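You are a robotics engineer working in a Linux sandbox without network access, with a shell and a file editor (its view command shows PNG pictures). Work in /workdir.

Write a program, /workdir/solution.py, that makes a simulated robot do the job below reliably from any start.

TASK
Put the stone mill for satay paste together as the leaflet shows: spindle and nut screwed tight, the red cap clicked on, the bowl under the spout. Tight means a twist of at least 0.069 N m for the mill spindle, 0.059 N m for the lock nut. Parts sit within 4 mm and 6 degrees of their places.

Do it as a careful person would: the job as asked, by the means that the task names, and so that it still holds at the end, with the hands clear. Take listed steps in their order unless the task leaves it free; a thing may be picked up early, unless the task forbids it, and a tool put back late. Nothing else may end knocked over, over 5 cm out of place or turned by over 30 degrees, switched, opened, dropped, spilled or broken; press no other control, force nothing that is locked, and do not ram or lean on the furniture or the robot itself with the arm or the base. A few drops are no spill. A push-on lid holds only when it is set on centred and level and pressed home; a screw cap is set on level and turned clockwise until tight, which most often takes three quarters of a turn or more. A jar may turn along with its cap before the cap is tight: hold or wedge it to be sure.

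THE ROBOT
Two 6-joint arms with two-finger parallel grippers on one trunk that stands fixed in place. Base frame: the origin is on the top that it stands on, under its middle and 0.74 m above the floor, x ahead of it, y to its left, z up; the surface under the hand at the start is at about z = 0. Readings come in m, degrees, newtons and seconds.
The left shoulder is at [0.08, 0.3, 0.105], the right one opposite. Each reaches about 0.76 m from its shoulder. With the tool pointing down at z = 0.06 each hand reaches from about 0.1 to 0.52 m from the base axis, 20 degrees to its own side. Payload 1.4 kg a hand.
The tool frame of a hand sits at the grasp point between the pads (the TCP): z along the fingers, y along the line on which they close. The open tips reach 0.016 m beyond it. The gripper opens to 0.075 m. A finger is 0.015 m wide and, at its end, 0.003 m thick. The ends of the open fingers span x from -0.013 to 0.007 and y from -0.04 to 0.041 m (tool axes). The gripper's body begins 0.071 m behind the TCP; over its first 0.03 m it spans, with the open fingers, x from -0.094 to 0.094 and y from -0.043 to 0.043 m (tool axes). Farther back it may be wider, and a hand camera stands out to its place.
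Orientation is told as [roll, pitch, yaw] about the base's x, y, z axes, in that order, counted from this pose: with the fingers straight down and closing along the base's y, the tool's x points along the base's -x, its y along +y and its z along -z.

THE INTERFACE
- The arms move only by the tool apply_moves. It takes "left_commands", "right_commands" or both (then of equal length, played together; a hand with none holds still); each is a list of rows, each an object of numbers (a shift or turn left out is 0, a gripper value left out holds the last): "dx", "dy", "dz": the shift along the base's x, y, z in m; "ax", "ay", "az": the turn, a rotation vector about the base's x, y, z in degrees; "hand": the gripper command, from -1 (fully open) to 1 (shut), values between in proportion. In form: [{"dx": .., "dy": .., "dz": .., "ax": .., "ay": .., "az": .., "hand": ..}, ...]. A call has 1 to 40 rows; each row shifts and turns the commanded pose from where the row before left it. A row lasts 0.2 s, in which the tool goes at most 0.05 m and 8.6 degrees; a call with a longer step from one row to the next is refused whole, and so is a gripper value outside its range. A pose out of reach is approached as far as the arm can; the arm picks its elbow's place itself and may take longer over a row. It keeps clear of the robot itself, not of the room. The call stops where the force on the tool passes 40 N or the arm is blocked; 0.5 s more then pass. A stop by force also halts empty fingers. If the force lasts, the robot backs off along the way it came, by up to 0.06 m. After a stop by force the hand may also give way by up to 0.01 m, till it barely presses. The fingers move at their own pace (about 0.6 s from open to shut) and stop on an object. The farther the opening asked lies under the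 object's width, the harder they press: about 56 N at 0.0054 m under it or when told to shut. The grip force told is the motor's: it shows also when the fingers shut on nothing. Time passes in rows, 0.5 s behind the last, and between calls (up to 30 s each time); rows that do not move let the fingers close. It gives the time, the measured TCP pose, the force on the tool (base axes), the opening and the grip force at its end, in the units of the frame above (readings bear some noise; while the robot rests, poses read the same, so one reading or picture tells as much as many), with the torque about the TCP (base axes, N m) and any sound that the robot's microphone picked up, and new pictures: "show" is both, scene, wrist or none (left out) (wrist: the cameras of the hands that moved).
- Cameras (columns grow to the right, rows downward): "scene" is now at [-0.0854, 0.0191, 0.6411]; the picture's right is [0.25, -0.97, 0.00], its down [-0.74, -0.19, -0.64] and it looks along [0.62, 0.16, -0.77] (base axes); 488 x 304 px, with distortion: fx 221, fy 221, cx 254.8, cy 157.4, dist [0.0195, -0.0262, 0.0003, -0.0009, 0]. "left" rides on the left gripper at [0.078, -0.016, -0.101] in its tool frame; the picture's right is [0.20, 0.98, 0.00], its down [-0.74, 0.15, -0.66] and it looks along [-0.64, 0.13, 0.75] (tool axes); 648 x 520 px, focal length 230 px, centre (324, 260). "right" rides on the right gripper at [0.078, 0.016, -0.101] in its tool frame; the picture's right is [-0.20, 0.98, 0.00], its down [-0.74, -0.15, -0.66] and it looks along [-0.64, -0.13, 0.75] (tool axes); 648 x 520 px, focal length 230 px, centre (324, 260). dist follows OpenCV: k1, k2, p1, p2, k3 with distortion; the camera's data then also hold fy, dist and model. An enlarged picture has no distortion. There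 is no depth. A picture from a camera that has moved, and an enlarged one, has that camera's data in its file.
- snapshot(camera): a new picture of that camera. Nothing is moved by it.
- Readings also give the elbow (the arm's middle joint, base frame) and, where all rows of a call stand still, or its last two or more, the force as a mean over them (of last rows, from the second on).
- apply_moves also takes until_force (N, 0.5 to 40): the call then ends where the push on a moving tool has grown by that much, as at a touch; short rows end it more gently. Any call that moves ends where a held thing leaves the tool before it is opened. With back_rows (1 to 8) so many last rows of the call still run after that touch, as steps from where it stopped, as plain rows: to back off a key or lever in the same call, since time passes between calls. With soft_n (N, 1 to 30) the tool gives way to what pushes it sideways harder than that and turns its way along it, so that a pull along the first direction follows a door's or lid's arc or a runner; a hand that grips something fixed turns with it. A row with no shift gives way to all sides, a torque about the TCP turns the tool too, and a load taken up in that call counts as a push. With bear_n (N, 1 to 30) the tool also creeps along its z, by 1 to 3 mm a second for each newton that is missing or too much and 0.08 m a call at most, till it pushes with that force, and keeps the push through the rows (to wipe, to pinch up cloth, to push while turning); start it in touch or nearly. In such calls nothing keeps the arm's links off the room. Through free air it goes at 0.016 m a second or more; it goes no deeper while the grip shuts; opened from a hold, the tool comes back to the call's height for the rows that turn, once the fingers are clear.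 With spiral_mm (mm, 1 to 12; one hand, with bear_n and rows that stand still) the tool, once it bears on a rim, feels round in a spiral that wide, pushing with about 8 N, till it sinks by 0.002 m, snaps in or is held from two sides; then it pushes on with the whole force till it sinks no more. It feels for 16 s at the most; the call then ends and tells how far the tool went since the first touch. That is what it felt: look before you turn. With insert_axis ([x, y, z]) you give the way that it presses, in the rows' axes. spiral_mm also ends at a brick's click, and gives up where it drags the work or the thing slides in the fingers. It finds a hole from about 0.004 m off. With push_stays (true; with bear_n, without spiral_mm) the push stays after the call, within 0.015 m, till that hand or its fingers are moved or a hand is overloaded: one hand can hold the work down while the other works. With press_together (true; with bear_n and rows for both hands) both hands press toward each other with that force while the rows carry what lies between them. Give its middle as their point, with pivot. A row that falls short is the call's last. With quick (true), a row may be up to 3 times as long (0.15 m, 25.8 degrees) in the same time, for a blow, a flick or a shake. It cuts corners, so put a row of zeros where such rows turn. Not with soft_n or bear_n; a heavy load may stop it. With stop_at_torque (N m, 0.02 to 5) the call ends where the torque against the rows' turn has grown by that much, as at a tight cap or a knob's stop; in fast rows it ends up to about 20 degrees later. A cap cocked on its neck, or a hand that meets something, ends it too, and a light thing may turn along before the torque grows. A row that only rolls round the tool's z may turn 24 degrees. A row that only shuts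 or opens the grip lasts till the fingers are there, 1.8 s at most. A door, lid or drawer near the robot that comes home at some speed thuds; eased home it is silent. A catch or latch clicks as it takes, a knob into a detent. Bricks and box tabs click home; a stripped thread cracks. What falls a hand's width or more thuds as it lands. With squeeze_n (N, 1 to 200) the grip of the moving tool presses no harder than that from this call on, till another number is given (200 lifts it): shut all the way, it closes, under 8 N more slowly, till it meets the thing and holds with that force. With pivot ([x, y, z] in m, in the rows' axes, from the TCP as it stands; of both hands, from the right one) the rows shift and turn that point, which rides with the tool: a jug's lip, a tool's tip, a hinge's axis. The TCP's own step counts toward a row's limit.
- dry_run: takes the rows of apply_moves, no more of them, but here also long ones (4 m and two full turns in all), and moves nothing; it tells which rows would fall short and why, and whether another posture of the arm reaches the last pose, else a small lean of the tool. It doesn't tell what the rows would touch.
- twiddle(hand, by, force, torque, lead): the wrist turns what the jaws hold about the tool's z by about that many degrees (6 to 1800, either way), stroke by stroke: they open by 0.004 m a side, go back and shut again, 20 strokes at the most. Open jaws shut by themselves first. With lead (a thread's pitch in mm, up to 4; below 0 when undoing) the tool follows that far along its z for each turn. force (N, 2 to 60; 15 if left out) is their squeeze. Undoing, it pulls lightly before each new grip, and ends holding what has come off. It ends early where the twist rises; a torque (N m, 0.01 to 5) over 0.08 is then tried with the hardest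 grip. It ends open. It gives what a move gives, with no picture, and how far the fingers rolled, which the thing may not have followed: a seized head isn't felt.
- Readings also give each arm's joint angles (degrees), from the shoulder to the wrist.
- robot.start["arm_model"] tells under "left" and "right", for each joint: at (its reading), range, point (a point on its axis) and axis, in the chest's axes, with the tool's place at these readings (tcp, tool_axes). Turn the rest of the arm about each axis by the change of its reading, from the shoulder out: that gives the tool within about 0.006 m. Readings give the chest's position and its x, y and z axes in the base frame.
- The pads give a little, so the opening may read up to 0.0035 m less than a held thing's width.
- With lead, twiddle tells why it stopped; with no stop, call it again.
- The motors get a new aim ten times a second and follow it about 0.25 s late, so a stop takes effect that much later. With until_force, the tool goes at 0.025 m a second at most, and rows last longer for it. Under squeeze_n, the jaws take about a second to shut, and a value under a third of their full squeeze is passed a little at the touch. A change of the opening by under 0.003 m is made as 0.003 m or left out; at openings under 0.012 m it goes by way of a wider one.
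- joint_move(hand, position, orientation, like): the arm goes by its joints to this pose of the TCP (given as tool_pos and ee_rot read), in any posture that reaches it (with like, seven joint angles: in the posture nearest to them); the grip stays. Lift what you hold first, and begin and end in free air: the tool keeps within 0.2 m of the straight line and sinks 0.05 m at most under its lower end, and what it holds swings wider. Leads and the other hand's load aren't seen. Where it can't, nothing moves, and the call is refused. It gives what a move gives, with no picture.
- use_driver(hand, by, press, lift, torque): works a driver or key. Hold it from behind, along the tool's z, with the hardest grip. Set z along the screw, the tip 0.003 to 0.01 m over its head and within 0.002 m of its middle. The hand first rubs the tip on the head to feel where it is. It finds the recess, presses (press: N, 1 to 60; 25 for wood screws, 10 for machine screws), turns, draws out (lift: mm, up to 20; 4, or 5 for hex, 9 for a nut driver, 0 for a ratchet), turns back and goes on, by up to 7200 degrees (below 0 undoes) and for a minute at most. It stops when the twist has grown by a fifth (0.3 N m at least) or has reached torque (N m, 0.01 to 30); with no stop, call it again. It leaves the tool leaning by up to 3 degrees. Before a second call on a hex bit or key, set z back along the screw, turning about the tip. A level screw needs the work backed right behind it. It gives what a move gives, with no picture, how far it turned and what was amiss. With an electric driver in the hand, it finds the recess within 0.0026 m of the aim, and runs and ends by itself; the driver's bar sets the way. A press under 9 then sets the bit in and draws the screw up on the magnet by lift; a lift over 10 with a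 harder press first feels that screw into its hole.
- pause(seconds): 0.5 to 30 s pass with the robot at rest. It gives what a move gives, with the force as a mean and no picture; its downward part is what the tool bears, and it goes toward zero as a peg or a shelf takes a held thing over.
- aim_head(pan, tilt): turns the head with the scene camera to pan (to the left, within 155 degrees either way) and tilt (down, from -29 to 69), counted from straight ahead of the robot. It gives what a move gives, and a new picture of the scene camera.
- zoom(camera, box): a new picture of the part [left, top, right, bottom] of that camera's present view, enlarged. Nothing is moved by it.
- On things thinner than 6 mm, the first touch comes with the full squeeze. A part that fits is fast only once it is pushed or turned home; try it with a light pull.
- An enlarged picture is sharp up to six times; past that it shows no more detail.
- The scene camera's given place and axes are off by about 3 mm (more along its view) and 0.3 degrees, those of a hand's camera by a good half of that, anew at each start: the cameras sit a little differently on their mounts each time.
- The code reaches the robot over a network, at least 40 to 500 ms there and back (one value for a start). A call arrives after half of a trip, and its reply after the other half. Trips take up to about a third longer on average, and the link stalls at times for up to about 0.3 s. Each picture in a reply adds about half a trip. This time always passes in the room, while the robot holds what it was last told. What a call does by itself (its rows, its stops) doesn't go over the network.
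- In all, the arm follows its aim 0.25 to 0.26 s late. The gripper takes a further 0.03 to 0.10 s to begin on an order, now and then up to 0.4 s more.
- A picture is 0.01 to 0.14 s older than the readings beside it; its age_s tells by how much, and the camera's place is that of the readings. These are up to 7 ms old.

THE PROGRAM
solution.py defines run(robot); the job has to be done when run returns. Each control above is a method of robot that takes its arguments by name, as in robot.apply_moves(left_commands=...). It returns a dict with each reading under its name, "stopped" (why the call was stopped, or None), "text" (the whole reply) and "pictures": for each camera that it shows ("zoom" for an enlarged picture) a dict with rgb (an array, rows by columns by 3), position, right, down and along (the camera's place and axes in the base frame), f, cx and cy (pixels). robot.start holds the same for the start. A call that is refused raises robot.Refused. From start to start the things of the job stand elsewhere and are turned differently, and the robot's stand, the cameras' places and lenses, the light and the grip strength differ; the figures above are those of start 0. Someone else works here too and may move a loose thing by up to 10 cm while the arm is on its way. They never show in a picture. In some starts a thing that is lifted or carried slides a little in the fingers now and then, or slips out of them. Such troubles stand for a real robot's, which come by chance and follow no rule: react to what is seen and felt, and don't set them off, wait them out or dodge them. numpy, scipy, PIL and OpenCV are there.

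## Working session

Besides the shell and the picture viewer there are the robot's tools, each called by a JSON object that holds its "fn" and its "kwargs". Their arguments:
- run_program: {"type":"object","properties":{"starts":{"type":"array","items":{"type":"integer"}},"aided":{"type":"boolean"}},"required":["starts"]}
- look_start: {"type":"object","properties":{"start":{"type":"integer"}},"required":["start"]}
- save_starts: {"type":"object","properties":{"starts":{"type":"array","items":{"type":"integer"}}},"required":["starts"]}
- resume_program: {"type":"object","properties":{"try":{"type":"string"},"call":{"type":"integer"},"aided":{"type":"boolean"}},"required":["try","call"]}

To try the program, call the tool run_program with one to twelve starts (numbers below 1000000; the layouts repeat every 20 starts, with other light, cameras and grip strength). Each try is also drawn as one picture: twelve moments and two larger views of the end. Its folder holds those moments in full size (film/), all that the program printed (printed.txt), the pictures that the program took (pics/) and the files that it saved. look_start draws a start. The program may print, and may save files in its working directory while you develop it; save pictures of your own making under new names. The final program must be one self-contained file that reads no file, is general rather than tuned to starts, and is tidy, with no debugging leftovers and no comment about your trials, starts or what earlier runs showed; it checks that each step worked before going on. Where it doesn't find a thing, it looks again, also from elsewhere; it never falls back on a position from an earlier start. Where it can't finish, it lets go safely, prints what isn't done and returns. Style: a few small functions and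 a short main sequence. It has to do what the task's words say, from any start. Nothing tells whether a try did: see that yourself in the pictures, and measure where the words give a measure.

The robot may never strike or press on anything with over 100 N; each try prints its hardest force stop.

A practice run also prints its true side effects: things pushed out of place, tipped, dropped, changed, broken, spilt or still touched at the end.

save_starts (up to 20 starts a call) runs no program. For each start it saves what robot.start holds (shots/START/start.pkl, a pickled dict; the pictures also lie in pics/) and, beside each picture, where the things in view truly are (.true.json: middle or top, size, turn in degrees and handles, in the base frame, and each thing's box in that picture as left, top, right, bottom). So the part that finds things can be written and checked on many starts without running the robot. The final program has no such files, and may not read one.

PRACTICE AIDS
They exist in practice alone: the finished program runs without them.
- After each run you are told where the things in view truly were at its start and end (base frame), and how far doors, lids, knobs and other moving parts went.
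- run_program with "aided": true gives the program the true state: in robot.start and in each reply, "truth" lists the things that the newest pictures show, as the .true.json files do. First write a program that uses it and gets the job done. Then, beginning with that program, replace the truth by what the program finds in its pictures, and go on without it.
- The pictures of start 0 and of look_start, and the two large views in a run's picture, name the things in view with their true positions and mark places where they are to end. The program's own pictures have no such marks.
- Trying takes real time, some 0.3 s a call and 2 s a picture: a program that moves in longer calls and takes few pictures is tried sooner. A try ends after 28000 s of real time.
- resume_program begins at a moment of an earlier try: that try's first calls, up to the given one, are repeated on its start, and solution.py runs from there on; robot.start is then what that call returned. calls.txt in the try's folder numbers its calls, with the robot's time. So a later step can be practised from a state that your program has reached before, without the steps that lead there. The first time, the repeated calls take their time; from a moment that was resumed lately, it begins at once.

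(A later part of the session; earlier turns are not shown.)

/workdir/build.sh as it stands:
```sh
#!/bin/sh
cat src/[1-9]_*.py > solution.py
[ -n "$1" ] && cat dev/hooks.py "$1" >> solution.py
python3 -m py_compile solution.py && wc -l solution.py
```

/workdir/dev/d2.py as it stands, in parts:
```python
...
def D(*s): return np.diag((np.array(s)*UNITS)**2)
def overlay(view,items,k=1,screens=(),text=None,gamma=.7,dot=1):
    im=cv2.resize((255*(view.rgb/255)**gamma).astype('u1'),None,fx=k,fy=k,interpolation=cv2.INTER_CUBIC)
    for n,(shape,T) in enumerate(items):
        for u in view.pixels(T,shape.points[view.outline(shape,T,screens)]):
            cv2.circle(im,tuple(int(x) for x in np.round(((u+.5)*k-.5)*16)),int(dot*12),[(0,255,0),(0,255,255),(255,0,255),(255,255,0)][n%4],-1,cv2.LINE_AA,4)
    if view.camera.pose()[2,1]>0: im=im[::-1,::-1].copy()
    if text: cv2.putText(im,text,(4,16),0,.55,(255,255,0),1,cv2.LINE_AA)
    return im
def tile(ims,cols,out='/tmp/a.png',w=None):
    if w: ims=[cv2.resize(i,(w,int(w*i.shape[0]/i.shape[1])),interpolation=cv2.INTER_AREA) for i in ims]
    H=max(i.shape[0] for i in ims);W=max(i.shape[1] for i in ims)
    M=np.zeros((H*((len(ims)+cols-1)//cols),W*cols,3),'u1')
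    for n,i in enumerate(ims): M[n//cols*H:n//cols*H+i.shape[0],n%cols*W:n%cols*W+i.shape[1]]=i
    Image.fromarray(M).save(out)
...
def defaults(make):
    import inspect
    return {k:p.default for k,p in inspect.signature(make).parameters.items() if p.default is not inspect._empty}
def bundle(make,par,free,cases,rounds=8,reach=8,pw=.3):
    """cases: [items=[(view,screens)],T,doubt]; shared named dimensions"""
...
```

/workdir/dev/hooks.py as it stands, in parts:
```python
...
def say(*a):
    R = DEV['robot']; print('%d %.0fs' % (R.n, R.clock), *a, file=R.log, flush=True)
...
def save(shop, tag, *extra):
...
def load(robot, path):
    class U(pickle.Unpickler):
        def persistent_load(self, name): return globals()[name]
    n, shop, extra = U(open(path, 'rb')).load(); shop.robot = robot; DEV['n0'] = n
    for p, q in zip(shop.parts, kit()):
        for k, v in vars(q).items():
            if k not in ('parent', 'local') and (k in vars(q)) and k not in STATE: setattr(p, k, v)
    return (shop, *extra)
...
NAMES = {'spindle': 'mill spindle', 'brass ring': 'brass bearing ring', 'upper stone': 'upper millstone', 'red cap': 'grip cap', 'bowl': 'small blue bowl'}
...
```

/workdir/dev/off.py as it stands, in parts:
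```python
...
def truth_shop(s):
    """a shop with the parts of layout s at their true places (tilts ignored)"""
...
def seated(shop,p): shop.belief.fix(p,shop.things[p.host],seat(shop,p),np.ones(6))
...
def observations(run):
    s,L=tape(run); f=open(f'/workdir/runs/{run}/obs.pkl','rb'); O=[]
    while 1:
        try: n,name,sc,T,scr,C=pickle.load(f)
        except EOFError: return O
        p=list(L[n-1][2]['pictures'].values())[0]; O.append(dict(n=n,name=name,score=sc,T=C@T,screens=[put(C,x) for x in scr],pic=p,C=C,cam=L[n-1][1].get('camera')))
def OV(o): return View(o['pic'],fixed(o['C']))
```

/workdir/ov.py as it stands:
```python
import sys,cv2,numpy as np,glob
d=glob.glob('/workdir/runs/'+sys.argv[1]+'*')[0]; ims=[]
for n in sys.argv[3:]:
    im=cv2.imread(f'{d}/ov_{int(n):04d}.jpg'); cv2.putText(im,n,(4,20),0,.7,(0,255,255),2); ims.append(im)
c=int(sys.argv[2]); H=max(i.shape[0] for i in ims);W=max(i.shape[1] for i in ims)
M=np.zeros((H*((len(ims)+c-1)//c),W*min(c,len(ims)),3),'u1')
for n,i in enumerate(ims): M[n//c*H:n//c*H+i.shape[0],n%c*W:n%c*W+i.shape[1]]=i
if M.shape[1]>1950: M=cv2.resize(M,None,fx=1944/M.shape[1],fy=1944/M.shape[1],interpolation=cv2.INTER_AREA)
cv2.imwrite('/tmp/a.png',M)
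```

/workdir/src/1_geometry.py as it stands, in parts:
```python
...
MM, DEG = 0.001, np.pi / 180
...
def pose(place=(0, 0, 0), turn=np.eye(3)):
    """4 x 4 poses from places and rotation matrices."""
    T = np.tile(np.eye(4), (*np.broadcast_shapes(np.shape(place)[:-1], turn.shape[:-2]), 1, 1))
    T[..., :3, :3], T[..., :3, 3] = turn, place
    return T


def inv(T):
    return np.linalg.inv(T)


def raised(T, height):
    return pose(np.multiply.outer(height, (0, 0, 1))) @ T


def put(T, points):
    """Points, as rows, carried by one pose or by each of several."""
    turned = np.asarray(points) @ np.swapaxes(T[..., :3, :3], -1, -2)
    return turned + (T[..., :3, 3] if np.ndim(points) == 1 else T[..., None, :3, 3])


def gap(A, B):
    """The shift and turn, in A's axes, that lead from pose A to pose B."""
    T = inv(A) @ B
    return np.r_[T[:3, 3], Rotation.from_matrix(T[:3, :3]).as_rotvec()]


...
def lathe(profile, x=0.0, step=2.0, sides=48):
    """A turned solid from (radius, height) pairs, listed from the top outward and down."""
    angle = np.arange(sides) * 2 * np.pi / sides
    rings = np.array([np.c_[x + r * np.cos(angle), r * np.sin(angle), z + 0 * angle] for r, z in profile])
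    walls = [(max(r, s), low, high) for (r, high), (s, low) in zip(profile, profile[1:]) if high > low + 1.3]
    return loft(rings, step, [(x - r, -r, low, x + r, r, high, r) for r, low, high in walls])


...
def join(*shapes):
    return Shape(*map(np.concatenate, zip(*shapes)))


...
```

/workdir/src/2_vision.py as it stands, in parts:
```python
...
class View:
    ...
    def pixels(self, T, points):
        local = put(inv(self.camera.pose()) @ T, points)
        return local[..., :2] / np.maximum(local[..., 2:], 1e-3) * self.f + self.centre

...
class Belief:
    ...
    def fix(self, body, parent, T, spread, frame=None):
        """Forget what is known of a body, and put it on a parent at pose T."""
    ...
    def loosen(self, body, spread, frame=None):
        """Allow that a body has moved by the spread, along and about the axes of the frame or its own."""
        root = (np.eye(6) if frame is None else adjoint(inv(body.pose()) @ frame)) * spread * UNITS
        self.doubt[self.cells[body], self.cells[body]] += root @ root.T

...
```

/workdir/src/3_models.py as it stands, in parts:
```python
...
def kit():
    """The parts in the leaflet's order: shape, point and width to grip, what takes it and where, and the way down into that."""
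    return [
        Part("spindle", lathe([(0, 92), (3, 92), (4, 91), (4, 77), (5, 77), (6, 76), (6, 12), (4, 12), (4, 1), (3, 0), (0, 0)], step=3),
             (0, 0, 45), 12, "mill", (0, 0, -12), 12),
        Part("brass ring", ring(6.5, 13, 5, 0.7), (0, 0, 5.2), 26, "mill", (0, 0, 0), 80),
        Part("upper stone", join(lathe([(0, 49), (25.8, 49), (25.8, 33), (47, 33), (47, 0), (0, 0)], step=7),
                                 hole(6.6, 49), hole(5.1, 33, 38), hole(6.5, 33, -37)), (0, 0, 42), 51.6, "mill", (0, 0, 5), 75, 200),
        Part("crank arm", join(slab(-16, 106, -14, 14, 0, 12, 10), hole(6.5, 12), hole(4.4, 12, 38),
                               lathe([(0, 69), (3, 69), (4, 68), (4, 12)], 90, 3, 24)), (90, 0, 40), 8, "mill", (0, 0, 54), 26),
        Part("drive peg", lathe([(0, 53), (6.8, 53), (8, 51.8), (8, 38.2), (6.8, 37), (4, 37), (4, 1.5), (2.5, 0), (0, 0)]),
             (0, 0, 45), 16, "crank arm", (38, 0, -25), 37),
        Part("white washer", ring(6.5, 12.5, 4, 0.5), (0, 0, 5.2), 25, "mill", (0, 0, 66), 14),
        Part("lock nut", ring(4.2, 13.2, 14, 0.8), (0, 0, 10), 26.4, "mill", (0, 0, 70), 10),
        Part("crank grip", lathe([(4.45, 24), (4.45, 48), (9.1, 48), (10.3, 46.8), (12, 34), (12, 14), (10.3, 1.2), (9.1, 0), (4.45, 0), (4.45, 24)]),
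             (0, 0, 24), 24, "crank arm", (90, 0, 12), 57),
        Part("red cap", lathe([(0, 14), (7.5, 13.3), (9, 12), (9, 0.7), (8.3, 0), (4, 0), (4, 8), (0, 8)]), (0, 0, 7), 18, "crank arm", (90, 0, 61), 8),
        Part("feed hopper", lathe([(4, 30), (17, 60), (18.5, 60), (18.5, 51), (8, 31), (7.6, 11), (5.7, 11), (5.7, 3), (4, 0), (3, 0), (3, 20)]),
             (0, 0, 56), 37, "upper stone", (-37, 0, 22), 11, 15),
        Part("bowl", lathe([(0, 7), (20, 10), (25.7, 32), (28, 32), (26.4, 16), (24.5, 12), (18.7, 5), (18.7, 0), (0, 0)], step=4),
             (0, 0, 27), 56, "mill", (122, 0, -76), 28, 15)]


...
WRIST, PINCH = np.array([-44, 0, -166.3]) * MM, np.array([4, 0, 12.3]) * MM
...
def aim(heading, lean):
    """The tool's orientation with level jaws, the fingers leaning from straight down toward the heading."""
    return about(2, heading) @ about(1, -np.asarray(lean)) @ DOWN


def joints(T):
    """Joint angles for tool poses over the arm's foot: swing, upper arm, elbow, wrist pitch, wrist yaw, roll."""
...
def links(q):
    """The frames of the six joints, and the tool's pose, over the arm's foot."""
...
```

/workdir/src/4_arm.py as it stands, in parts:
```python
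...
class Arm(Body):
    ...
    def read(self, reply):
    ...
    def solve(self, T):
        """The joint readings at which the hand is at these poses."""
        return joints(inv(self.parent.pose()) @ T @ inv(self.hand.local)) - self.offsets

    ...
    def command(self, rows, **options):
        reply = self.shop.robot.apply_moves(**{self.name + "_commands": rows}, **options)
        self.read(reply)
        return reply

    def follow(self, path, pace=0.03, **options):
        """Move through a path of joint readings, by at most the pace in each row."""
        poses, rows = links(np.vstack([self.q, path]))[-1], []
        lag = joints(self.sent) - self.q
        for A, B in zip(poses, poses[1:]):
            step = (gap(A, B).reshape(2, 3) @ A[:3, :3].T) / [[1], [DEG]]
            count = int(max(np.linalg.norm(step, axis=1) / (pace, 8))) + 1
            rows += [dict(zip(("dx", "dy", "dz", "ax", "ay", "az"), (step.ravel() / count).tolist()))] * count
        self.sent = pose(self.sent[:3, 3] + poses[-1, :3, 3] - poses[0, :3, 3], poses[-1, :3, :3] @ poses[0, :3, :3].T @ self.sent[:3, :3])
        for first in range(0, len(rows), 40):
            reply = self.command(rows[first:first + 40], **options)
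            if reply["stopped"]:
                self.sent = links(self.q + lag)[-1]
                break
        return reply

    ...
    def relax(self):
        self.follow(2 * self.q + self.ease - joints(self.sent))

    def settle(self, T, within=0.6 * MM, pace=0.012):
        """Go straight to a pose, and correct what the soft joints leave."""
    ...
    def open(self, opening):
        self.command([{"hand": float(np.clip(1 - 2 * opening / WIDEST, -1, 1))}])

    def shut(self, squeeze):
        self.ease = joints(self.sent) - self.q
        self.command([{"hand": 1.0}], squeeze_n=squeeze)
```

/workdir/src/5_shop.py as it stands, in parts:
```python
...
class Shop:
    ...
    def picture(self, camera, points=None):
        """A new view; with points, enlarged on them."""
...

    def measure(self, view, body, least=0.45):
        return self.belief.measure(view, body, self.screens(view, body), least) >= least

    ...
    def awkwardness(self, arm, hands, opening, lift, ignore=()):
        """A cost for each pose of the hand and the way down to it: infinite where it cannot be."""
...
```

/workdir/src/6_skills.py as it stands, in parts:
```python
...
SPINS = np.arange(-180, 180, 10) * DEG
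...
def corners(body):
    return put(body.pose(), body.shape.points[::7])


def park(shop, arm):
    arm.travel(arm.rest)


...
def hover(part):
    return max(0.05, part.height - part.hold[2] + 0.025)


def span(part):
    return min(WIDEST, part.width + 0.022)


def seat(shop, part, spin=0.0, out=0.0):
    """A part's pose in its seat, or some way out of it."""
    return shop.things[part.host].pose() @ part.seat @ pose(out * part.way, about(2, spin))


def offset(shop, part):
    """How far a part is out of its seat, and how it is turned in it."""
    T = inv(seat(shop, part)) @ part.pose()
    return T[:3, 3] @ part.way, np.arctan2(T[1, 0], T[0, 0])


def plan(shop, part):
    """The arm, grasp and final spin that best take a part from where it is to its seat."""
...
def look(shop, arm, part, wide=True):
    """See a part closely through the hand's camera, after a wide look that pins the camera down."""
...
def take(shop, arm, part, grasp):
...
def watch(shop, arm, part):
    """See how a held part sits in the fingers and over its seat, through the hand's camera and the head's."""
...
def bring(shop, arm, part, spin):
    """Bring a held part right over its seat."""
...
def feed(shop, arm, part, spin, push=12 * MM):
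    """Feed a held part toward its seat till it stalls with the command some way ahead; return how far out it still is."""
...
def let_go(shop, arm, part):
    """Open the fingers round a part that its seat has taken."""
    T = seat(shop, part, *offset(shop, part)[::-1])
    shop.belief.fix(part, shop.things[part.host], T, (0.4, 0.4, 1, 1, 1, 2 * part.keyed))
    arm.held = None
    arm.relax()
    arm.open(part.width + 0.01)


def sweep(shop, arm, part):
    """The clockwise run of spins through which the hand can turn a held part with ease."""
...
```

{"fn": "resume_program", "kwargs": {"try": "011_start12", "call": 148, "aided": true}}

```text
start 12: the program ran to its end; ended at 386 s after 117 calls; force stops 0; side effects: none; picture: runs/012_start12/film.png
truly, at the start (base frame, m): brass bearing ring middle [0.274, 0.235, 0.019], turned -90.0 degrees; upper millstone middle [0.407, 0.292, 0.034], turned 86.0 degrees; crank arm middle [0.317, -0.204, 0.044], turned 137.0 degrees; drive peg middle [0.463, 0.191, 0.036], turned -110.0 degrees; white washer middle [0.274, 0.17, 0.018], turned -90.0 degrees; crank grip middle [0.538, -0.23, 0.033], turned -24.0 degrees; feed hopper middle [0.431, 0.478, 0.03], turned -41.0 degrees; small blue bowl middle [0.516, -0.161, 0.025], turned 113.0 degrees; lock nut middle [0.145, 0.149, 0.007], turned 54.0 degrees; grip cap middle [0.217, 0.034, 0.016], turned -125.0 degrees; stone mill base middle [0.414, 0.03, 0.054], turned -90.0 degrees; stone mill board middle [0.374, 0.035, 0.014], turned -90.0 degrees; stone mill leaflet middle [0.669, 0.035, 0.133], turned -90.0 degrees
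truly, at the end (base frame, m): brass bearing ring middle [0.274, 0.235, 0.019], turned -90.0 degrees; upper millstone middle [0.407, 0.292, 0.034], turned 86.0 degrees; crank arm middle [0.317, -0.204, 0.044], turned 137.0 degrees; drive peg middle [0.463, 0.191, 0.036], turned -110.0 degrees; white washer middle [0.274, 0.17, 0.018], turned -90.0 degrees; crank grip middle [0.538, -0.23, 0.033], turned -24.0 degrees; feed hopper middle [0.431, 0.478, 0.03], turned -41.0 degrees; small blue bowl middle [0.516, -0.161, 0.025], turned 112.0 degrees; mill spindle middle [0.414, 0.075, 0.135], turned -130.0 degrees; lock nut middle [0.145, 0.149, 0.007], turned 54.0 degrees; grip cap middle [0.217, 0.034, 0.016], turned -125.0 degrees; stone mill base middle [0.414, 0.03, 0.054], turned -90.0 degrees; stone mill board middle [0.374, 0.035, 0.014], turned -90.0 degrees; stone mill leaflet middle [0.669, 0.035, 0.133], turned -90.0 degrees
```

```bash
cd /workdir && grep  'TRUTH\|stop_at\|SAVED r1[0-9]' runs/012_start12/log.txt | sed 's/mv l .* p \[/[/' | cut -c1-230
```

```text
6 203s TRUTH spindle [0.414, 0.075, 0.139] 64.0 0 belief [412.47  75.79 139.12] out 5.9 spin -141.8
15 217s   [416.8  83.6 144.7] F [-4.8, 1.9, 0.4] Mz 0.1 o 11.2 18.8 
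19 221s TRUTH spindle [0.414, 0.075, 0.139] -56.0 0 belief [412.22  75.95 138.82] out 5.5 spin -141.8
24 233s   [416.6  84.8 142.8] F [-6.5, 2.2, -6.9] Mz 0.11 o 11.2 19.8 
28 236s TRUTH spindle [0.414, 0.075, 0.139] -173.0 0 belief [412.16  76.   138.49] out 5.2 spin -141.8
33 248s   [416.2  83.9 144. ] F [-5.5, 1.8, 0.2] Mz 0.06 o 11.2 20.2 
37 251s TRUTH spindle [0.414, 0.075, 0.138] 66.0 0 belief [412.14  76.01 138.05] out 4.8 spin -141.8
42 263s   [416.5  84.7 143.8] F [-7.6, 2.4, 0.9] Mz 0.07 o 11.2 19.2 
46 266s TRUTH spindle [0.414, 0.075, 0.138] -53.0 0 belief [412.11  76.   137.66] out 4.4 spin -141.8
50 277s   [416.9  83.3 145.2] F [3.6, -2.0, 2.3] Mz 0.08 o 11.2 21.2 
54 280s TRUTH spindle [0.414, 0.075, 0.137] -172.0 0 belief [412.09  76.01 137.3 ] out 4.0 spin -141.8
58 291s   [416.5  82.6 144.5] F [-3.0, 1.7, -0.4] Mz 0.08 o 11.2 18.9 
62 294s TRUTH spindle [0.414, 0.075, 0.137] 67.0 0 belief [412.06  76.02 136.89] out 3.6 spin -141.8
66 306s   [416.   82.4 144.2] F [2.9, -2.0, 2.0] Mz 0.07 o 11.2 17.9 
70 309s TRUTH spindle [0.414, 0.075, 0.137] -51.0 0 belief [412.04  76.03 136.44] out 3.1 spin -141.8
74 319s   [416.6  83.1 143.8] F [-6.1, 2.2, -0.2] Mz 0.11 o 11.2 21.0 
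78 323s TRUTH spindle [0.414, 0.075, 0.136] -170.0 0 belief [412.01  76.04 136.05] out 2.7 spin -141.8
82 334s   [416.9  83.6 143. ] F [-7.2, 2.5, 0.2] Mz 0.07 o 11.2 18.6 
86 337s TRUTH spindle [0.414, 0.075, 0.136] 69.0 0 belief [412.    76.04 135.67] out 2.3 spin -141.8
90 348s   [416.6  83.3 143.2] F [-6.0, 2.1, -0.4] Mz 0.07 o 11.2 19.8 
94 351s TRUTH spindle [0.414, 0.075, 0.135] -49.0 0 belief [411.98  76.04 135.28] out 2.0 spin -141.8
98 362s   [415.4  83.1 139.9] F [0.8, 0.1, 0.4] Mz -0.06 o 11.2 21.0 stopped in row 11 (left hand): the torque grew by the amount asked; the commanded pose is now the measured one
99 363s SAVED r10 call 247
102 366s TRUTH spindle [0.414, 0.075, 0.135] -123.0 0 belief [411.97  76.04 134.97] out 1.6 spin -141.8
106 372s   [415.8  82.5 141.8] F [-0.7, 1.6, -0.3] Mz -0.13 o 11.2 20.7 stopped in row 3 (left hand): the torque grew by the amount asked; the commanded pose is now the measured one
107 373s SAVED r11 call 255
110 378s TRUTH spindle [0.414, 0.075, 0.135] -130.0 0 belief [411.96  76.03 134.9 ] out 1.6 spin -141.8
114 385s   [414.5  82.  140.9] F [-0.7, 0.8, -0.1] Mz -0.05 o 11.2 20.3 stopped in row 3 (left hand): the torque grew by the amount asked; the commanded pose is now the measured one
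115 386s SAVED r12 call 263
117 386s TRUTH spindle [0.414, 0.075, 0.135] -130.0 0 belief [411.98  76.04 134.88] out 1.6 spin -141.8
```

```bash
cd /workdir && python3 - <<'E'
p='/workdir/src/4_arm.py'; s=open(p).read()
s=s.replace("        lag = joints(self.sent) - self.q\n","").replace("self.sent = links(self.q + lag)[-1]","self.sent = links(self.q)[-1]")
open(p,'w').write(s)
E
cat >> dev/hooks.py <<'E'
def truth(shop, part):
    t = shop.robot.truth.get(NAMES.get(part.name, part.name)); c = put(part.pose(), (.045 * (part.name == 'crank arm'), 0, part.height / 2))
    if t: say('TRUTH', part.name, t['centre'], t['yaw'], t['tilt'], 'belief', c * 1e3, 'out %.1f spin %.1f' % (offset(shop, part)[0] / MM, offset(shop, part)[1] / DEG))
E
cat > dev/t3.py <<'E'
def trial(robot):
    shop, arm, spins, grasp = load(robot, '/workdir/runs/012_start12/state_r12.pkl'); part = shop.parts[0]
    arm.command([{}])
    hands = seat(shop, part, spins, offset(shop, part)[0]) @ grasp; path = arm.solve(hands)
    for sq, tq in ((8, 5), (15, .15), (15, 5), (25, .2), (25, 5), (40, 5), (200, 5), (200, 5)):
        arm.settle(hands[5], 1.5 * MM)
        arm.shut(sq)
        for k in range(2):
            r = arm.follow(path[6 + 3 * k:9 + 3 * k], stop_at_torque=tq); say('STROKE', sq, tq, r['left_moment'], r['left_gripper_force'], r['stopped'], 'lag', gap(arm.sent, links(arm.q)[-1])[3:] / DEG)
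            if r['stopped']: break
        shop.picture(arm.camera); truth(shop, part)
        arm.open(part.width + .01)
        shop.picture(arm.camera); truth(shop, part)
E
./build.sh dev/t3.py
```

```text
881 solution.py
```

{"fn": "resume_program", "kwargs": {"try": "012_start12", "call": 263, "aided": true}}

```text
start 12: the program ran to its end; ended at 452 s after 69 calls; force stops 0; side effects: none; picture: runs/013_start12/film.png
truly, at the start (base frame, m): brass bearing ring middle [0.274, 0.235, 0.019], turned -90.0 degrees; upper millstone middle [0.407, 0.292, 0.034], turned 86.0 degrees; crank arm middle [0.317, -0.204, 0.044], turned 137.0 degrees; drive peg middle [0.463, 0.191, 0.036], turned -110.0 degrees; white washer middle [0.274, 0.17, 0.018], turned -90.0 degrees; crank grip middle [0.538, -0.23, 0.033], turned -24.0 degrees; feed hopper middle [0.431, 0.478, 0.03], turned -41.0 degrees; small blue bowl middle [0.516, -0.161, 0.025], turned 113.0 degrees; lock nut middle [0.145, 0.149, 0.007], turned 54.0 degrees; grip cap middle [0.217, 0.034, 0.016], turned -125.0 degrees; stone mill base middle [0.414, 0.03, 0.054], turned -90.0 degrees; stone mill board middle [0.374, 0.035, 0.014], turned -90.0 degrees; stone mill leaflet middle [0.669, 0.035, 0.133], turned -90.0 degrees
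truly, at the end (base frame, m): brass bearing ring middle [0.274, 0.235, 0.019], turned -90.0 degrees; upper millstone middle [0.407, 0.292, 0.034], turned 86.0 degrees; crank arm middle [0.317, -0.204, 0.044], turned 137.0 degrees; drive peg middle [0.463, 0.191, 0.036], turned -110.0 degrees; white washer middle [0.274, 0.17, 0.018], turned -90.0 degrees; crank grip middle [0.538, -0.23, 0.033], turned -24.0 degrees; small blue bowl middle [0.516, -0.161, 0.025], turned 112.0 degrees; mill spindle middle [0.414, 0.075, 0.135], turned -130.0 degrees; lock nut middle [0.145, 0.149, 0.007], turned 54.0 degrees; grip cap middle [0.217, 0.034, 0.016], turned -125.0 degrees; stone mill base middle [0.414, 0.03, 0.054], turned -90.0 degrees; stone mill board middle [0.374, 0.035, 0.014], turned -90.0 degrees; stone mill leaflet middle [0.669, 0.035, 0.133], turned -90.0 degrees
```

```bash
cd /workdir && grep  'TRUTH\|STROKE' runs/013_start12/log.txt | cut -c1-150 | sed 's/belief.*//'; grep -i 'sound\|crack\|click\|hear' runs/013_start12/log.txt | head
```

```text
5 391s STROKE 8 5 [0.0, -0.07, 0.1] 5.7 None lag [-2.9   0.08 -0.83]
6 393s STROKE 8 5 [-0.04, -0.04, 0.1] 5.6 None lag [-2.94  0.18 -0.75]
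7 393s TRUTH spindle [0.414, 0.075, 0.135] -130.0 0 
9 394s TRUTH spindle [0.414, 0.075, 0.135] -130.0 0 
14 400s STROKE 15 0.15 [-0.05, -0.03, 0.16] 10.6 None lag [-3.03  0.5  -1.03]
15 402s STROKE 15 0.15 [-0.01, -0.02, 0.16] 10.8 None lag [-2.92  0.6  -1.04]
16 402s TRUTH spindle [0.414, 0.075, 0.135] -130.0 0 
18 403s TRUTH spindle [0.414, 0.075, 0.135] -130.0 0 
22 408s STROKE 15 5 [0.05, 0.03, 0.19] 16.4 None lag [-2.8   0.13 -1.06]
23 410s STROKE 15 5 [-0.09, 0.01, 0.2] 16.6 None lag [-3.37 -0.19 -1.41]
24 410s TRUTH spindle [0.414, 0.075, 0.135] -130.0 0 
26 411s TRUTH spindle [0.414, 0.075, 0.135] -130.0 0 
29 416s STROKE 25 0.2 [-0.08, -0.08, 0.18] 23.6 None lag [-2.96 -0.44 -1.49]
30 418s STROKE 25 0.2 [-0.16, -0.07, 0.2] 23.8 None lag [-3.24 -0.44 -1.49]
31 418s TRUTH spindle [0.414, 0.074, 0.135] -130.0 0 
33 418s TRUTH spindle [0.414, 0.075, 0.135] -130.0 0 
36 423s STROKE 25 5 [-0.1, -0.03, 0.21] 24.0 None lag [-3.19  0.29 -1.52]
37 424s STROKE 25 5 [-0.04, 0.02, 0.23] 24.3 None lag [-2.85  0.5  -1.27]
38 424s TRUTH spindle [0.414, 0.075, 0.135] -130.0 0 
40 425s TRUTH spindle [0.414, 0.075, 0.135] -130.0 0 
45 431s STROKE 40 5 [0.07, 0.2, 0.2] 34.1 None lag [-2.98  0.24 -1.61]
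46 433s STROKE 40 5 [-0.13, 0.0, 0.3] 34.4 None lag [-3.16  0.44 -1.63]
47 433s TRUTH spindle [0.414, 0.074, 0.135] -130.0 0 
49 434s TRUTH spindle [0.414, 0.075, 0.135] -130.0 0 
54 439s STROKE 200 5 [-0.07, 0.09, 0.38] 49.9 None lag [-3.   -0.13 -1.81]
55 441s STROKE 200 5 [-0.04, -0.01, 0.22] 50.0 None lag [-2.95 -0.53 -1.69]
56 441s TRUTH spindle [0.414, 0.075, 0.135] -130.0 0 
58 442s TRUTH spindle [0.414, 0.075, 0.135] -130.0 0 
65 449s STROKE 200 5 [0.07, -0.01, 0.29] 50.6 None lag [-3.2   0.32 -1.91]
66 450s STROKE 200 5 [0.08, -0.02, 0.34] 50.3 None lag [-3.26 -0.28 -1.78]
67 450s TRUTH spindle [0.414, 0.075, 0.135] -130.0 0 
69 452s TRUTH spindle [0.414, 0.075, 0.135] -130.0 0 
```

```bash
cd /workdir
cat > dev/e4.py <<'E'
from off import *
O=[o for r in ('011_start12','012_start12') for o in observations(r) if o['name']=='spindle']
print([(o['n'],o['cam'][0],round(o['score'],2)) for o in O[:14]],len(O))
def spindle(t=3.8,c=.8,s=76.5,sc=1.2,r=6,b=10,bc=.6,tc=.6):
    return lathe([(0,92),(t-c,92),(t,92-c),(t,s),(r-sc,s),(r,s-sc),(r,b+bc),(r-bc,b),(t,b),(t,tc),(t-tc,0),(0,0)],step=3)
sel=O[:12:1]+O[-12::2]
cases=[[[(OV(o),o['screens'])],o['T'],D(1,1,1,.5,.5,.01)] for o in sel]
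par=bundle(spindle,defaults(spindle),list(defaults(spindle)),cases,reach=10,pw=2)
ims=[]
for i in (0,4,7,-1):
    v,scr=cases[i][0][0]; im=overlay(v,[(spindle(**par),cases[i][1])],k=2,screens=scr,dot=1); px=v.pixels(cases[i][1],spindle().points)*2; px=np.array(im.shape[1::-1])-px
    a=(px.min(0)-30).clip(0).astype(int); b=(px.max(0)+30).astype(int); ims.append(im[a[1]:b[1],a[0]:b[0]])
tile(ims,4)
E
python3 dev/e4.py
```

```text
[(3, 'l', np.float64(0.54)), (4, 's', np.float64(0.39)), (10, 'l', np.float64(0.62)), (11, 's', np.float64(0.52)), (17, 'l', np.float64(0.7)), (18, 's', np.float64(0.69)), (23, 'l', np.float64(0.58)), (32, 'l', np.float64(0.59)), (41, 'l', np.float64(0.55)), (50, 'l', np.float64(0.44)), (59, 'l', np.float64(0.55)), (68, 'l', np.float64(0.49)), (77, 'l', np.float64(0.51)), (86, 'l', np.float64(0.62))] 42
t=3.47(0.03), c=-0.01(0.04), s=76.58(0.06), sc=0.78(0.08), r=5.95(0.02), b=10.48(0.42), bc=0.70(0.43), tc=1.39(0.29)
scores [0.57 0.41 0.55 0.38 0.52 0.71 0.6  0.61 0.59 0.43 0.56 0.58 0.56 0.49 0.56 0.58 0.56 0.56]
```

View /tmp/a.png

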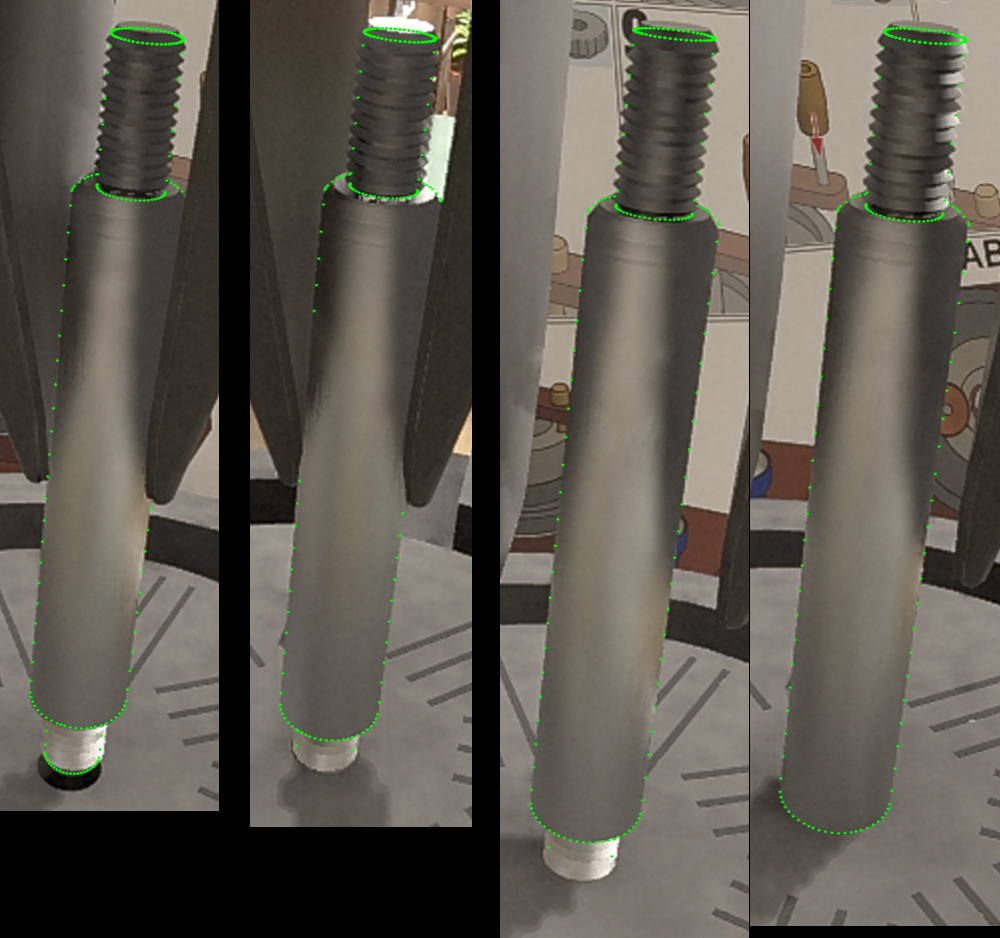

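```bash
cd /workdir && python3 - <<'E'
p='/workdir/src/3_models.py'; s=open(p).read()
s=s.replace("lathe([(0, 92), (3, 92), (4, 91), (4, 77), (5, 77), (6, 76), (6, 12), (4, 12), (4, 1), (3, 0), (0, 0)], step=3)","lathe([(0, 92), (3.1, 92), (3.6, 91.3), (3.6, 76), (5.2, 76), (6, 75.2), (6, 10.5), (5.5, 10), (3.7, 10), (3.7, 1), (3, 0), (0, 0)], step=3)")
s=s.replace('(0, 0, 45), 12, "mill", (0, 0, -12), 12)','(0, 0, 40), 12, "mill", (0, 0, -10), 10)')
s=s.replace('"mill", (0, 0, 0), 80)','"mill", (0, 0, 0), 82)').replace('(0, 0, 5), 75, 200)','(0, 0, 5), 77, 200)').replace('(0, 0, 54), 26)','(0, 0, 54), 28)').replace('(0, 0, 66), 14)','(0, 0, 66), 16)').replace('(0, 0, 70), 10)','(0, 0, 70), 12, 20)')
open(p,'w').write(s)
p='/workdir/src/5_shop.py'; s=open(p).read()
s=s.replace("def measure(self, view, body, least=0.45):","def measure(self, view, body, least=0.38):")
open(p,'w').write(s)
p='/workdir/src/6_skills.py'; s=open(p).read()
s+='''def screw(shop, arm, part):
    """Start a held part on its thread, and turn it stroke by stroke till it is tight."""
    spins, grasp = sweep(shop, arm, part), inv(part.local)

    def stroke():
        return seat(shop, part, spins, offset(shop, part)[0]) @ grasp

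    path = arm.solve(stroke())
    arm.follow(path[np.abs(path - arm.q).sum(1).argmin()::-1])
    arm.follow(path, stop_at_torque=0.12)
    arm.relax()
    before = offset(shop, part)[0]
    arm.follow(arm.solve(raised(arm.hand.pose(), 16 * MM)), 5 * MM)
    say('pull', before / MM, offset(shop, part)[0] / MM)
    if offset(shop, part)[0] > before + 7 * MM:
        return False
    arm.relax()
    let_go(shop, arm, part)
    stops = 0
    for count in range(45):
        path = arm.solve(stroke())
        back = path[np.abs(path - arm.q).sum(1).argmin()::-1]
        arm.follow(back)
        if count % 4 == 0 or stops:
            shop.belief.loosen(part, (0, 0, 1.5, 0, 0, 0))
            look(shop, arm, part)
            truth(shop, part)
        if stops >= 2:
            return True
        arm.settle(stroke()[0], 1.5 * MM)
        arm.shut(part.squeeze)
        stops = stops + 1 if arm.follow(path[1:], stop_at_torque=0.12)["stopped"] else 0
        arm.relax()
        arm.open(part.width + 0.012)


def install(shop, part):
    arm, grasp, spin = plan(shop, part)
    say('PLAN', part.name, arm.name, spin / DEG, 'lean %.0f' % (np.arccos(-grasp[2, 2]) / DEG), arm.solve(part.pose() @ grasp) / DEG)
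    take(shop, arm, part, grasp)
    bring(shop, arm, part, spin)
    truth(shop, part)
    out = feed(shop, arm, part, spin, 0.06 if part.name == "red cap" else 0.012)
    watch(shop, arm, part)
    truth(shop, part)
    if part.name in ("spindle", "lock nut"):
        screw(shop, arm, part)
    else:
        let_go(shop, arm, part)
    hand = arm.hand.pose()
    away = pose(seat(shop, part)[:3, :3] @ part.way * part.entry) @ hand
    arm.follow(arm.solve(np.array([away, raised(away, 0.03)])), 0.012)
    look(shop, arm, part)
    truth(shop, part)
    park(shop, arm)
    shop.measure(shop.picture(shop.head, corners(part)), part)
    truth(shop, part)


'''
s=s.replace("arm.open(part.width + 0.01)\n","arm.open(part.width + 0.012)\n")
open(p,'w').write(s)
E
cat > dev/t4.py <<'E'
def trial(robot):
    shop, arm, spins, grasp = load(robot, '/workdir/runs/012_start12/state_r12.pkl'); part = shop.parts[0]
    arm.command([{}]); arm.sent = links(arm.q)[-1]
    shop.belief.fix(part, shop.mill, seat(shop, part), (.2, .2, .3, .1, .1, 0))
    arm.follow(arm.solve(raised(arm.hand.pose(), .07)), .012); park(shop, arm)
    for i, part in enumerate(shop.parts):
        if i == 0: continue
        save(shop, 'p%d' % i)
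        install(shop, part)
E
./build.sh dev/t4.py
```

```text
936 solution.py
```

{"fn": "resume_program", "kwargs": {"try": "012_start12", "call": 263, "aided": true}}

```text
start 12: the program ran to its end; ended at 456 s after 66 calls; force stops 0; side effects: none; picture: runs/014_start12/film.png
truly, at the start (base frame, m): brass bearing ring middle [0.274, 0.235, 0.019], turned -90.0 degrees; upper millstone middle [0.407, 0.292, 0.034], turned 86.0 degrees; crank arm middle [0.317, -0.204, 0.044], turned 137.0 degrees; drive peg middle [0.463, 0.191, 0.036], turned -110.0 degrees; white washer middle [0.274, 0.17, 0.018], turned -90.0 degrees; crank grip middle [0.538, -0.23, 0.033], turned -24.0 degrees; feed hopper middle [0.431, 0.478, 0.03], turned -41.0 degrees; small blue bowl middle [0.516, -0.161, 0.025], turned 113.0 degrees; lock nut middle [0.145, 0.149, 0.007], turned 54.0 degrees; grip cap middle [0.217, 0.034, 0.016], turned -125.0 degrees; stone mill base middle [0.414, 0.03, 0.054], turned -90.0 degrees; stone mill board middle [0.374, 0.035, 0.014], turned -90.0 degrees; stone mill leaflet middle [0.669, 0.035, 0.133], turned -90.0 degrees
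truly, at the end (base frame, m): brass bearing ring middle [0.414, 0.075, 0.102], turned -82.0 degrees; upper millstone middle [0.407, 0.292, 0.034], turned 86.0 degrees; crank arm middle [0.317, -0.204, 0.044], turned 137.0 degrees; drive peg middle [0.463, 0.191, 0.036], turned -110.0 degrees; white washer middle [0.274, 0.17, 0.018], turned -90.0 degrees; crank grip middle [0.538, -0.23, 0.033], turned -24.0 degrees; feed hopper middle [0.431, 0.478, 0.03], turned -41.0 degrees; small blue bowl middle [0.516, -0.161, 0.025], turned 112.0 degrees; mill spindle middle [0.414, 0.075, 0.135], turned -130.0 degrees; lock nut middle [0.145, 0.149, 0.007], turned 54.0 degrees; grip cap middle [0.217, 0.034, 0.016], turned -125.0 degrees
Traceback (most recent call last):
  File "solution.py", line 923, in run
    try: trial(robot)
         ~~~~~^^^^^^^
  File "solution.py", line 936, in trial
    install(shop, part)
    ~~~~~~~^^^^^^^^^^^^
  File "solution.py", line 824, in install
    arm, grasp, spin = plan(shop, part)
                       ~~~~^^^^^^^^^^^^
  File "solution.py", line 683, in plan
    raise Trouble("no way to hold it")
<run_path>.Trouble: no way to hold it
```

```bash
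cd /workdir && grep 'PLAN\|feed\|TRUTH\|see .*ring' runs/014_start12/log.txt | cut -c1-150; cat > dev/e5.py <<'E'
from off import *
shop,t=truth_shop(12)
for q in shop.parts[:2]: seated(shop,q)
p=shop.parts[2]; arm=shop.arms[0]
for name,T,op,ign,lift in (('take',p.pose(),span(p),(),hover(p)),('leave',seat(shop,p),p.width+.01,[p],p.entry+.025)):
    print(name)
    for lean in (20,27.5,35,45,55,65):
        H=pose(put(T,p.hold),aim(SPINS,lean*DEG))@pose(-PINCH)
        c=shop.awkwardness(arm,H,op,lift,ign); print('%4d'%lean,''.join('   .' if np.isinf(x) else '%4.1f'%min(x,9.9) for x in c[2:32]))
print(p.pose(),inv(p.pose())@seat(shop,p))
E
python3 dev/e5.py
```

```text
3 393s PLAN brass ring right 10.0 lean 42 [ 73.82  46.2  123.17  52.04 -20.39  27.75]
7 401s see right f700 brass ring 0.87 [-1.07 -0.1   0.66  0.17  0.17 -0.03] 
10 403s see right f700 brass ring 0.89 [-0.16 -0.42 -0.6  -0.05 -0.01  0.  ] 
12 404s see right f700 brass ring 0.91 [ 0.16 -0.23  0.02 -0.12 -0.02  0.  ] 
23 417s see right f700 brass ring 0.77 [-0.11  0.26  1.49  0.43  1.1  -0.01] 
24 417s see scene f1259 brass ring 0.51 [ 1.02 -1.05  0.48 -0.15  0.07  0.04] 
32 423s see right f700 brass ring 0.84 [ 0.04 -0.07  0.02 -0.19  0.38 -0.  ] 
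33 423s see scene f1259 brass ring 0.42 [-0.12  0.06 -0.1   0.02  0.01 -0.01] 
41 429s see right f700 brass ring 0.88 [-0.06  0.07  0.01 -0.36 -0.   -0.01] 
42 429s see scene f1259 brass ring 0.28 [ 0.  0. -0.  0.  0. -0.] MISS
48 434s TRUTH brass ring [0.414, 0.075, 0.184] -82.0 1 belief [414.19  76.03 183.83] out 82.1 spin 10.1
49 435s feed 73.526495722925 -1.3065870129539856 [ 0.46 -0.2   0.   -0.57 -0.39  0.08]
50 437s feed 61.269123287347824 0.547468418149227 [-0.55 -0.71  0.    0.3   0.45 -0.17]
51 438s feed 49.18988707139117 2.4808470433419205 [ 0.63 -0.51  0.    0.16  0.15 -0.31]
52 440s feed 38.95582871216533 6.280046351584179 [ 0.14  0.05  0.    0.22  0.23 -0.01]
53 441s feed 21.777060541931526 3.0972016410401064 [ 0.25 -0.64  0.   -0.01  0.04 -0.01]
54 443s feed 9.91402710215434 5.189772047739819 [ 0.23 -0.33  0.   -0.2  -0.37  0.19]
55 444s feed 3.4908825488837647 8.68174368039192 [ 0.36 -0.05  0.    0.11 -0.12  0.19]
56 446s feed 2.9492581152372392 14.192957562450925 [0.28 0.1  0.   0.58 0.25 0.09]
58 446s see right f542 brass ring 0.87 [-0.04  0.03 -0.02  0.48  0.55  0.02] 
59 446s see scene f1259 brass ring 0.06 [-0.  0.  0.  0.  0.  0.] MISS
59 446s TRUTH brass ring [0.415, 0.075, 0.106] -82.0 1 belief [414.53  75.81 106.44] out 4.7 spin 10.3
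64 451s see right f700 brass ring 0.80 [-0.04 -0.3  -3.23 -0.45 -0.    0.01] 
64 451s TRUTH brass ring [0.414, 0.075, 0.102] -82.0 0 belief [413.43  74.82 103.43] out 1.7 spin 10.3
66 456s see scene f1259 brass ring 0.85 [-0.28  0.08 -0.58  0.14 -0.02  0.  ] 
66 456s TRUTH brass ring [0.414, 0.075, 0.102] -82.0 0 belief [413.46  75.09 102.85] out 1.1 spin 10.3
take
  20    .   .   .   .   . 2.0 1.4 1.2 1.1 1.0 0.9 0.9 0.8 0.8 0.8 0.8 0.7 0.8 0.8 0.8 0.8 0.9 0.9 1.0 1.1 1.2 1.4   .   .   .
  27    .   .   .   .   .   . 1.6 1.3 1.1 1.0 1.0 0.9 0.8 0.8 0.8 0.8 0.8 0.8 0.8 0.8 0.9 0.9 1.0 1.1 1.1 1.3   .   .   .   .
  35    .   .   .   .   .   .   . 1.4 1.2 1.1 1.0 0.9 0.9 0.8 0.8 0.8 0.8 0.8 0.8 0.8 0.9 0.9 1.2   .   .   .   .   .   .   .
  45    .   .   .   .   .   .   .   . 1.3 1.1 1.0 0.9 0.9 0.8 0.8 0.8 0.7 0.8 0.8 0.8 0.9 1.0 2.6   .   .   .   .   .   .   .
  55    .   .   .   .   .   .   .   . 1.4 1.2 1.1 1.0 0.9 0.8 0.8 0.7 0.7 0.7 0.8 0.8 0.9 1.0 1.3   .   .   .   .   .   .   .
  65    .   .   .   .   .   .   .   .   .   .   .   .   .   .   .   .   .   .   .   .   .   .   .   .   .   .   .   .   .   .
leave
  20    .   .   .   .   .   .   .   .   .   .   .   .   .   .   .   .   .   .   .   .   .   .   .   .   .   .   .   .   .   .
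  27    .   .   .   .   .   .   .   .   .   .   .   .   .   .   .   .   .   .   .   .   .   .   .   .   .   .   .   .   .   .
  35    .   .   .   .   .   .   .   .   . 0.3 0.1 0.0 0.0 0.0 0.0 0.0 0.2   .   .   .   .   .   .   .   .   .   .   .   .   .
  45    .   .   .   .   .   .   .   . 0.2 0.1 0.1 0.0 0.0 0.0 0.0 0.0 0.1 0.1 0.4   .   .   .   .   .   .   .   .   .   .   .
  55    .   .   .   .   .   .   . 0.4 0.2 0.1 0.1 0.0 0.0 0.0 0.0 0.0 0.1 0.2 0.2   .   .   .   .   .   .   .   .   .   .   .
  65    .   .   .   .   .   .   . 0.3 0.2 0.1 0.1 0.0 0.0 0.0 0.0 0.1 0.1 0.2 0.3 0.5   .   .   .   .   .   .   .   .   .   .
[[ 0.07 -1.    0.    0.41]
 [ 1.    0.07  0.    0.29]
 [ 0.    0.    1.    0.01]
 [ 0.    0.    0.    1.  ]] [[-1.    0.07  0.   -0.22]
 [-0.07 -1.    0.   -0.02]
 [ 0.    0.    1.    0.09]
 [ 0.    0.    0.    1.  ]]
```

```bash
cd /workdir && sed -n '4,34p' runs/014_start12/log.txt | cut -c1-150; python3 ov.py 014_start12 3 12 23 41 42 58 64
```

```text
3 393s SAVED p1 call 266
3 393s PLAN brass ring right 10.0 lean 42 [ 73.82  46.2  123.17  52.04 -20.39  27.75]
4 394s   mv r 1 [0. 0. 0.]  p [ 394.5 -326.9  416.8] F [0.3, 0.1, -0.5] Mz -0.02 o 48.0 0.1 
5 401s   mv r 29 [-136.37  570.52 -321.4 ]  p [259.7 243.   99.2] F [2.3, 8.6, 2.3] Mz -0.01 o 48.0 0.0 
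6 401s see right f230 mill 0.70 [-2.3   1.18  3.76  0.15 -0.1  -0.08] 
6 401s see right f230 board 0.66 [-0.44 -1.3  -0.44 -0.01  0.54  0.01] 
7 401s see right f700 brass ring 0.87 [-1.07 -0.1   0.66  0.17  0.17 -0.03] 
8 403s   mv r 3 [ -1.63   4.43 -28.53]  p [257.8 248.2  72.7] F [0.5, 1.8, 2.9] Mz 0.03 o 48.0 0.0 
9 403s   mv r 1 [ 0.27 -0.77 -2.03]  p [257.7 247.8  69.3] F [0.6, -1.7, 1.0] Mz 0.02 o 48.0 0.0 
10 403s see right f700 brass ring 0.89 [-0.16 -0.42 -0.6  -0.05 -0.01  0.  ] 
11 404s   mv r 2 [ -0.     0.43 -19.28]  p [257.1 248.2  50.4] F [1.3, 3.7, 1.2] Mz 0.07 o 48.0 0.1 
12 404s see right f700 brass ring 0.91 [ 0.16 -0.23  0.02 -0.12 -0.02  0.  ] 
13 405s   mv r 1 [ 0.41 -0.11 -0.36]  p [257.8 247.6  49.1] F [-0.2, 0.5, 0.3] Mz -0.02 o 48.0 0.1 
14 406s   mv r 1 [-0.29  0.49  0.94]  p [257.8 247.5  48.9] F [0.2, -0.6, -0.3] Mz -0.01 o 48.0 0.0 
15 407s   mv r 1 [-0.29  0.59  1.14]  p [257.4 248.7  49.5] F [0.4, 1.8, 0.9] Mz -0.02 o 48.0 0.1 
16 408s   mv r 1 [ 0.11 -0.61  0.54]  p [257.4 248.7  49.3] F [-0.2, 0.7, 0.2] Mz -0.04 o 48.0 0.0 
17 409s   mv r 1 [ 0.11 -0.61  0.74]  p [257.6 247.8  48.2] F [-0.4, -1.9, 0.0] Mz 0.03 o 48.0 0.0 
18 409s   mv r 1 [-0.09  0.29  1.84]  p [257.1 247.7  47. ] F [0.9, 3.4, 0.1] Mz -0.05 o 48.0 0.2 
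19 411s   mv r 1 [0. 0. 0.] {'squeeze_n': 40} p [256.7 246.5  48.1] F [0.4, -1.5, -0.6] Mz 0.0 o 24.5 36.7 
20 412s   mv r 5 [-0.07 -1.57 50.08]  p [256.9 245.3  93. ] F [-2.0, -7.7, -3.4] Mz 0.06 o 24.5 36.6 
21 417s   mv r 20 [ 145.34 -166.22  149.15]  p [401.6  78.9 250.7] F [-0.9, -0.6, -1.4] Mz -0.04 o 24.5 37.3 
22 417s see right f230 mill 0.79 [ 2.3   2.15 -2.11  0.26 -0.31 -0.01] 
23 417s see right f700 mill 0.86 [ 0.04 -0.06 -0.    0.1  -0.01 -0.  ] 
23 417s see right f700 spindle 0.64 [-0.25  0.11  0.11 -0.03 -0.19 -0.  ] 
23 417s see right f700 brass ring 0.77 [-0.11  0.26  1.49  0.43  1.1  -0.01] 
24 417s see scene f1259 mill 0.79 [ 0.04 -0.04  0.06 -0.   -0.02 -0.02] 
24 417s see scene f1259 spindle 0.60 [ 0.11 -0.05 -0.03 -0.01  0.03  0.02] 
24 417s see scene f1259 brass ring 0.51 [ 1.02 -1.05  0.48 -0.15  0.07  0.04] 
25 419s   mv r 3 [  3.03   1.28 -30.5 ]  p [405.1  81.5 218.8] F [5.3, 3.9, 4.9] Mz 0.04 o 24.5 36.7 
26 420s   mv r 1 [-0.47 -1.32  1.4 ]  p [405.7  80.6 218.8] F [0.4, 1.2, 2.1] Mz -0.02 o 24.5 37.0 
27 421s   mv r 1 [-1.07 -0.42  1.4 ]  p [405.   80.3 218.8] F [1.6, 2.2, 1.6] Mz 0.03 o 24.5 36.6 
```

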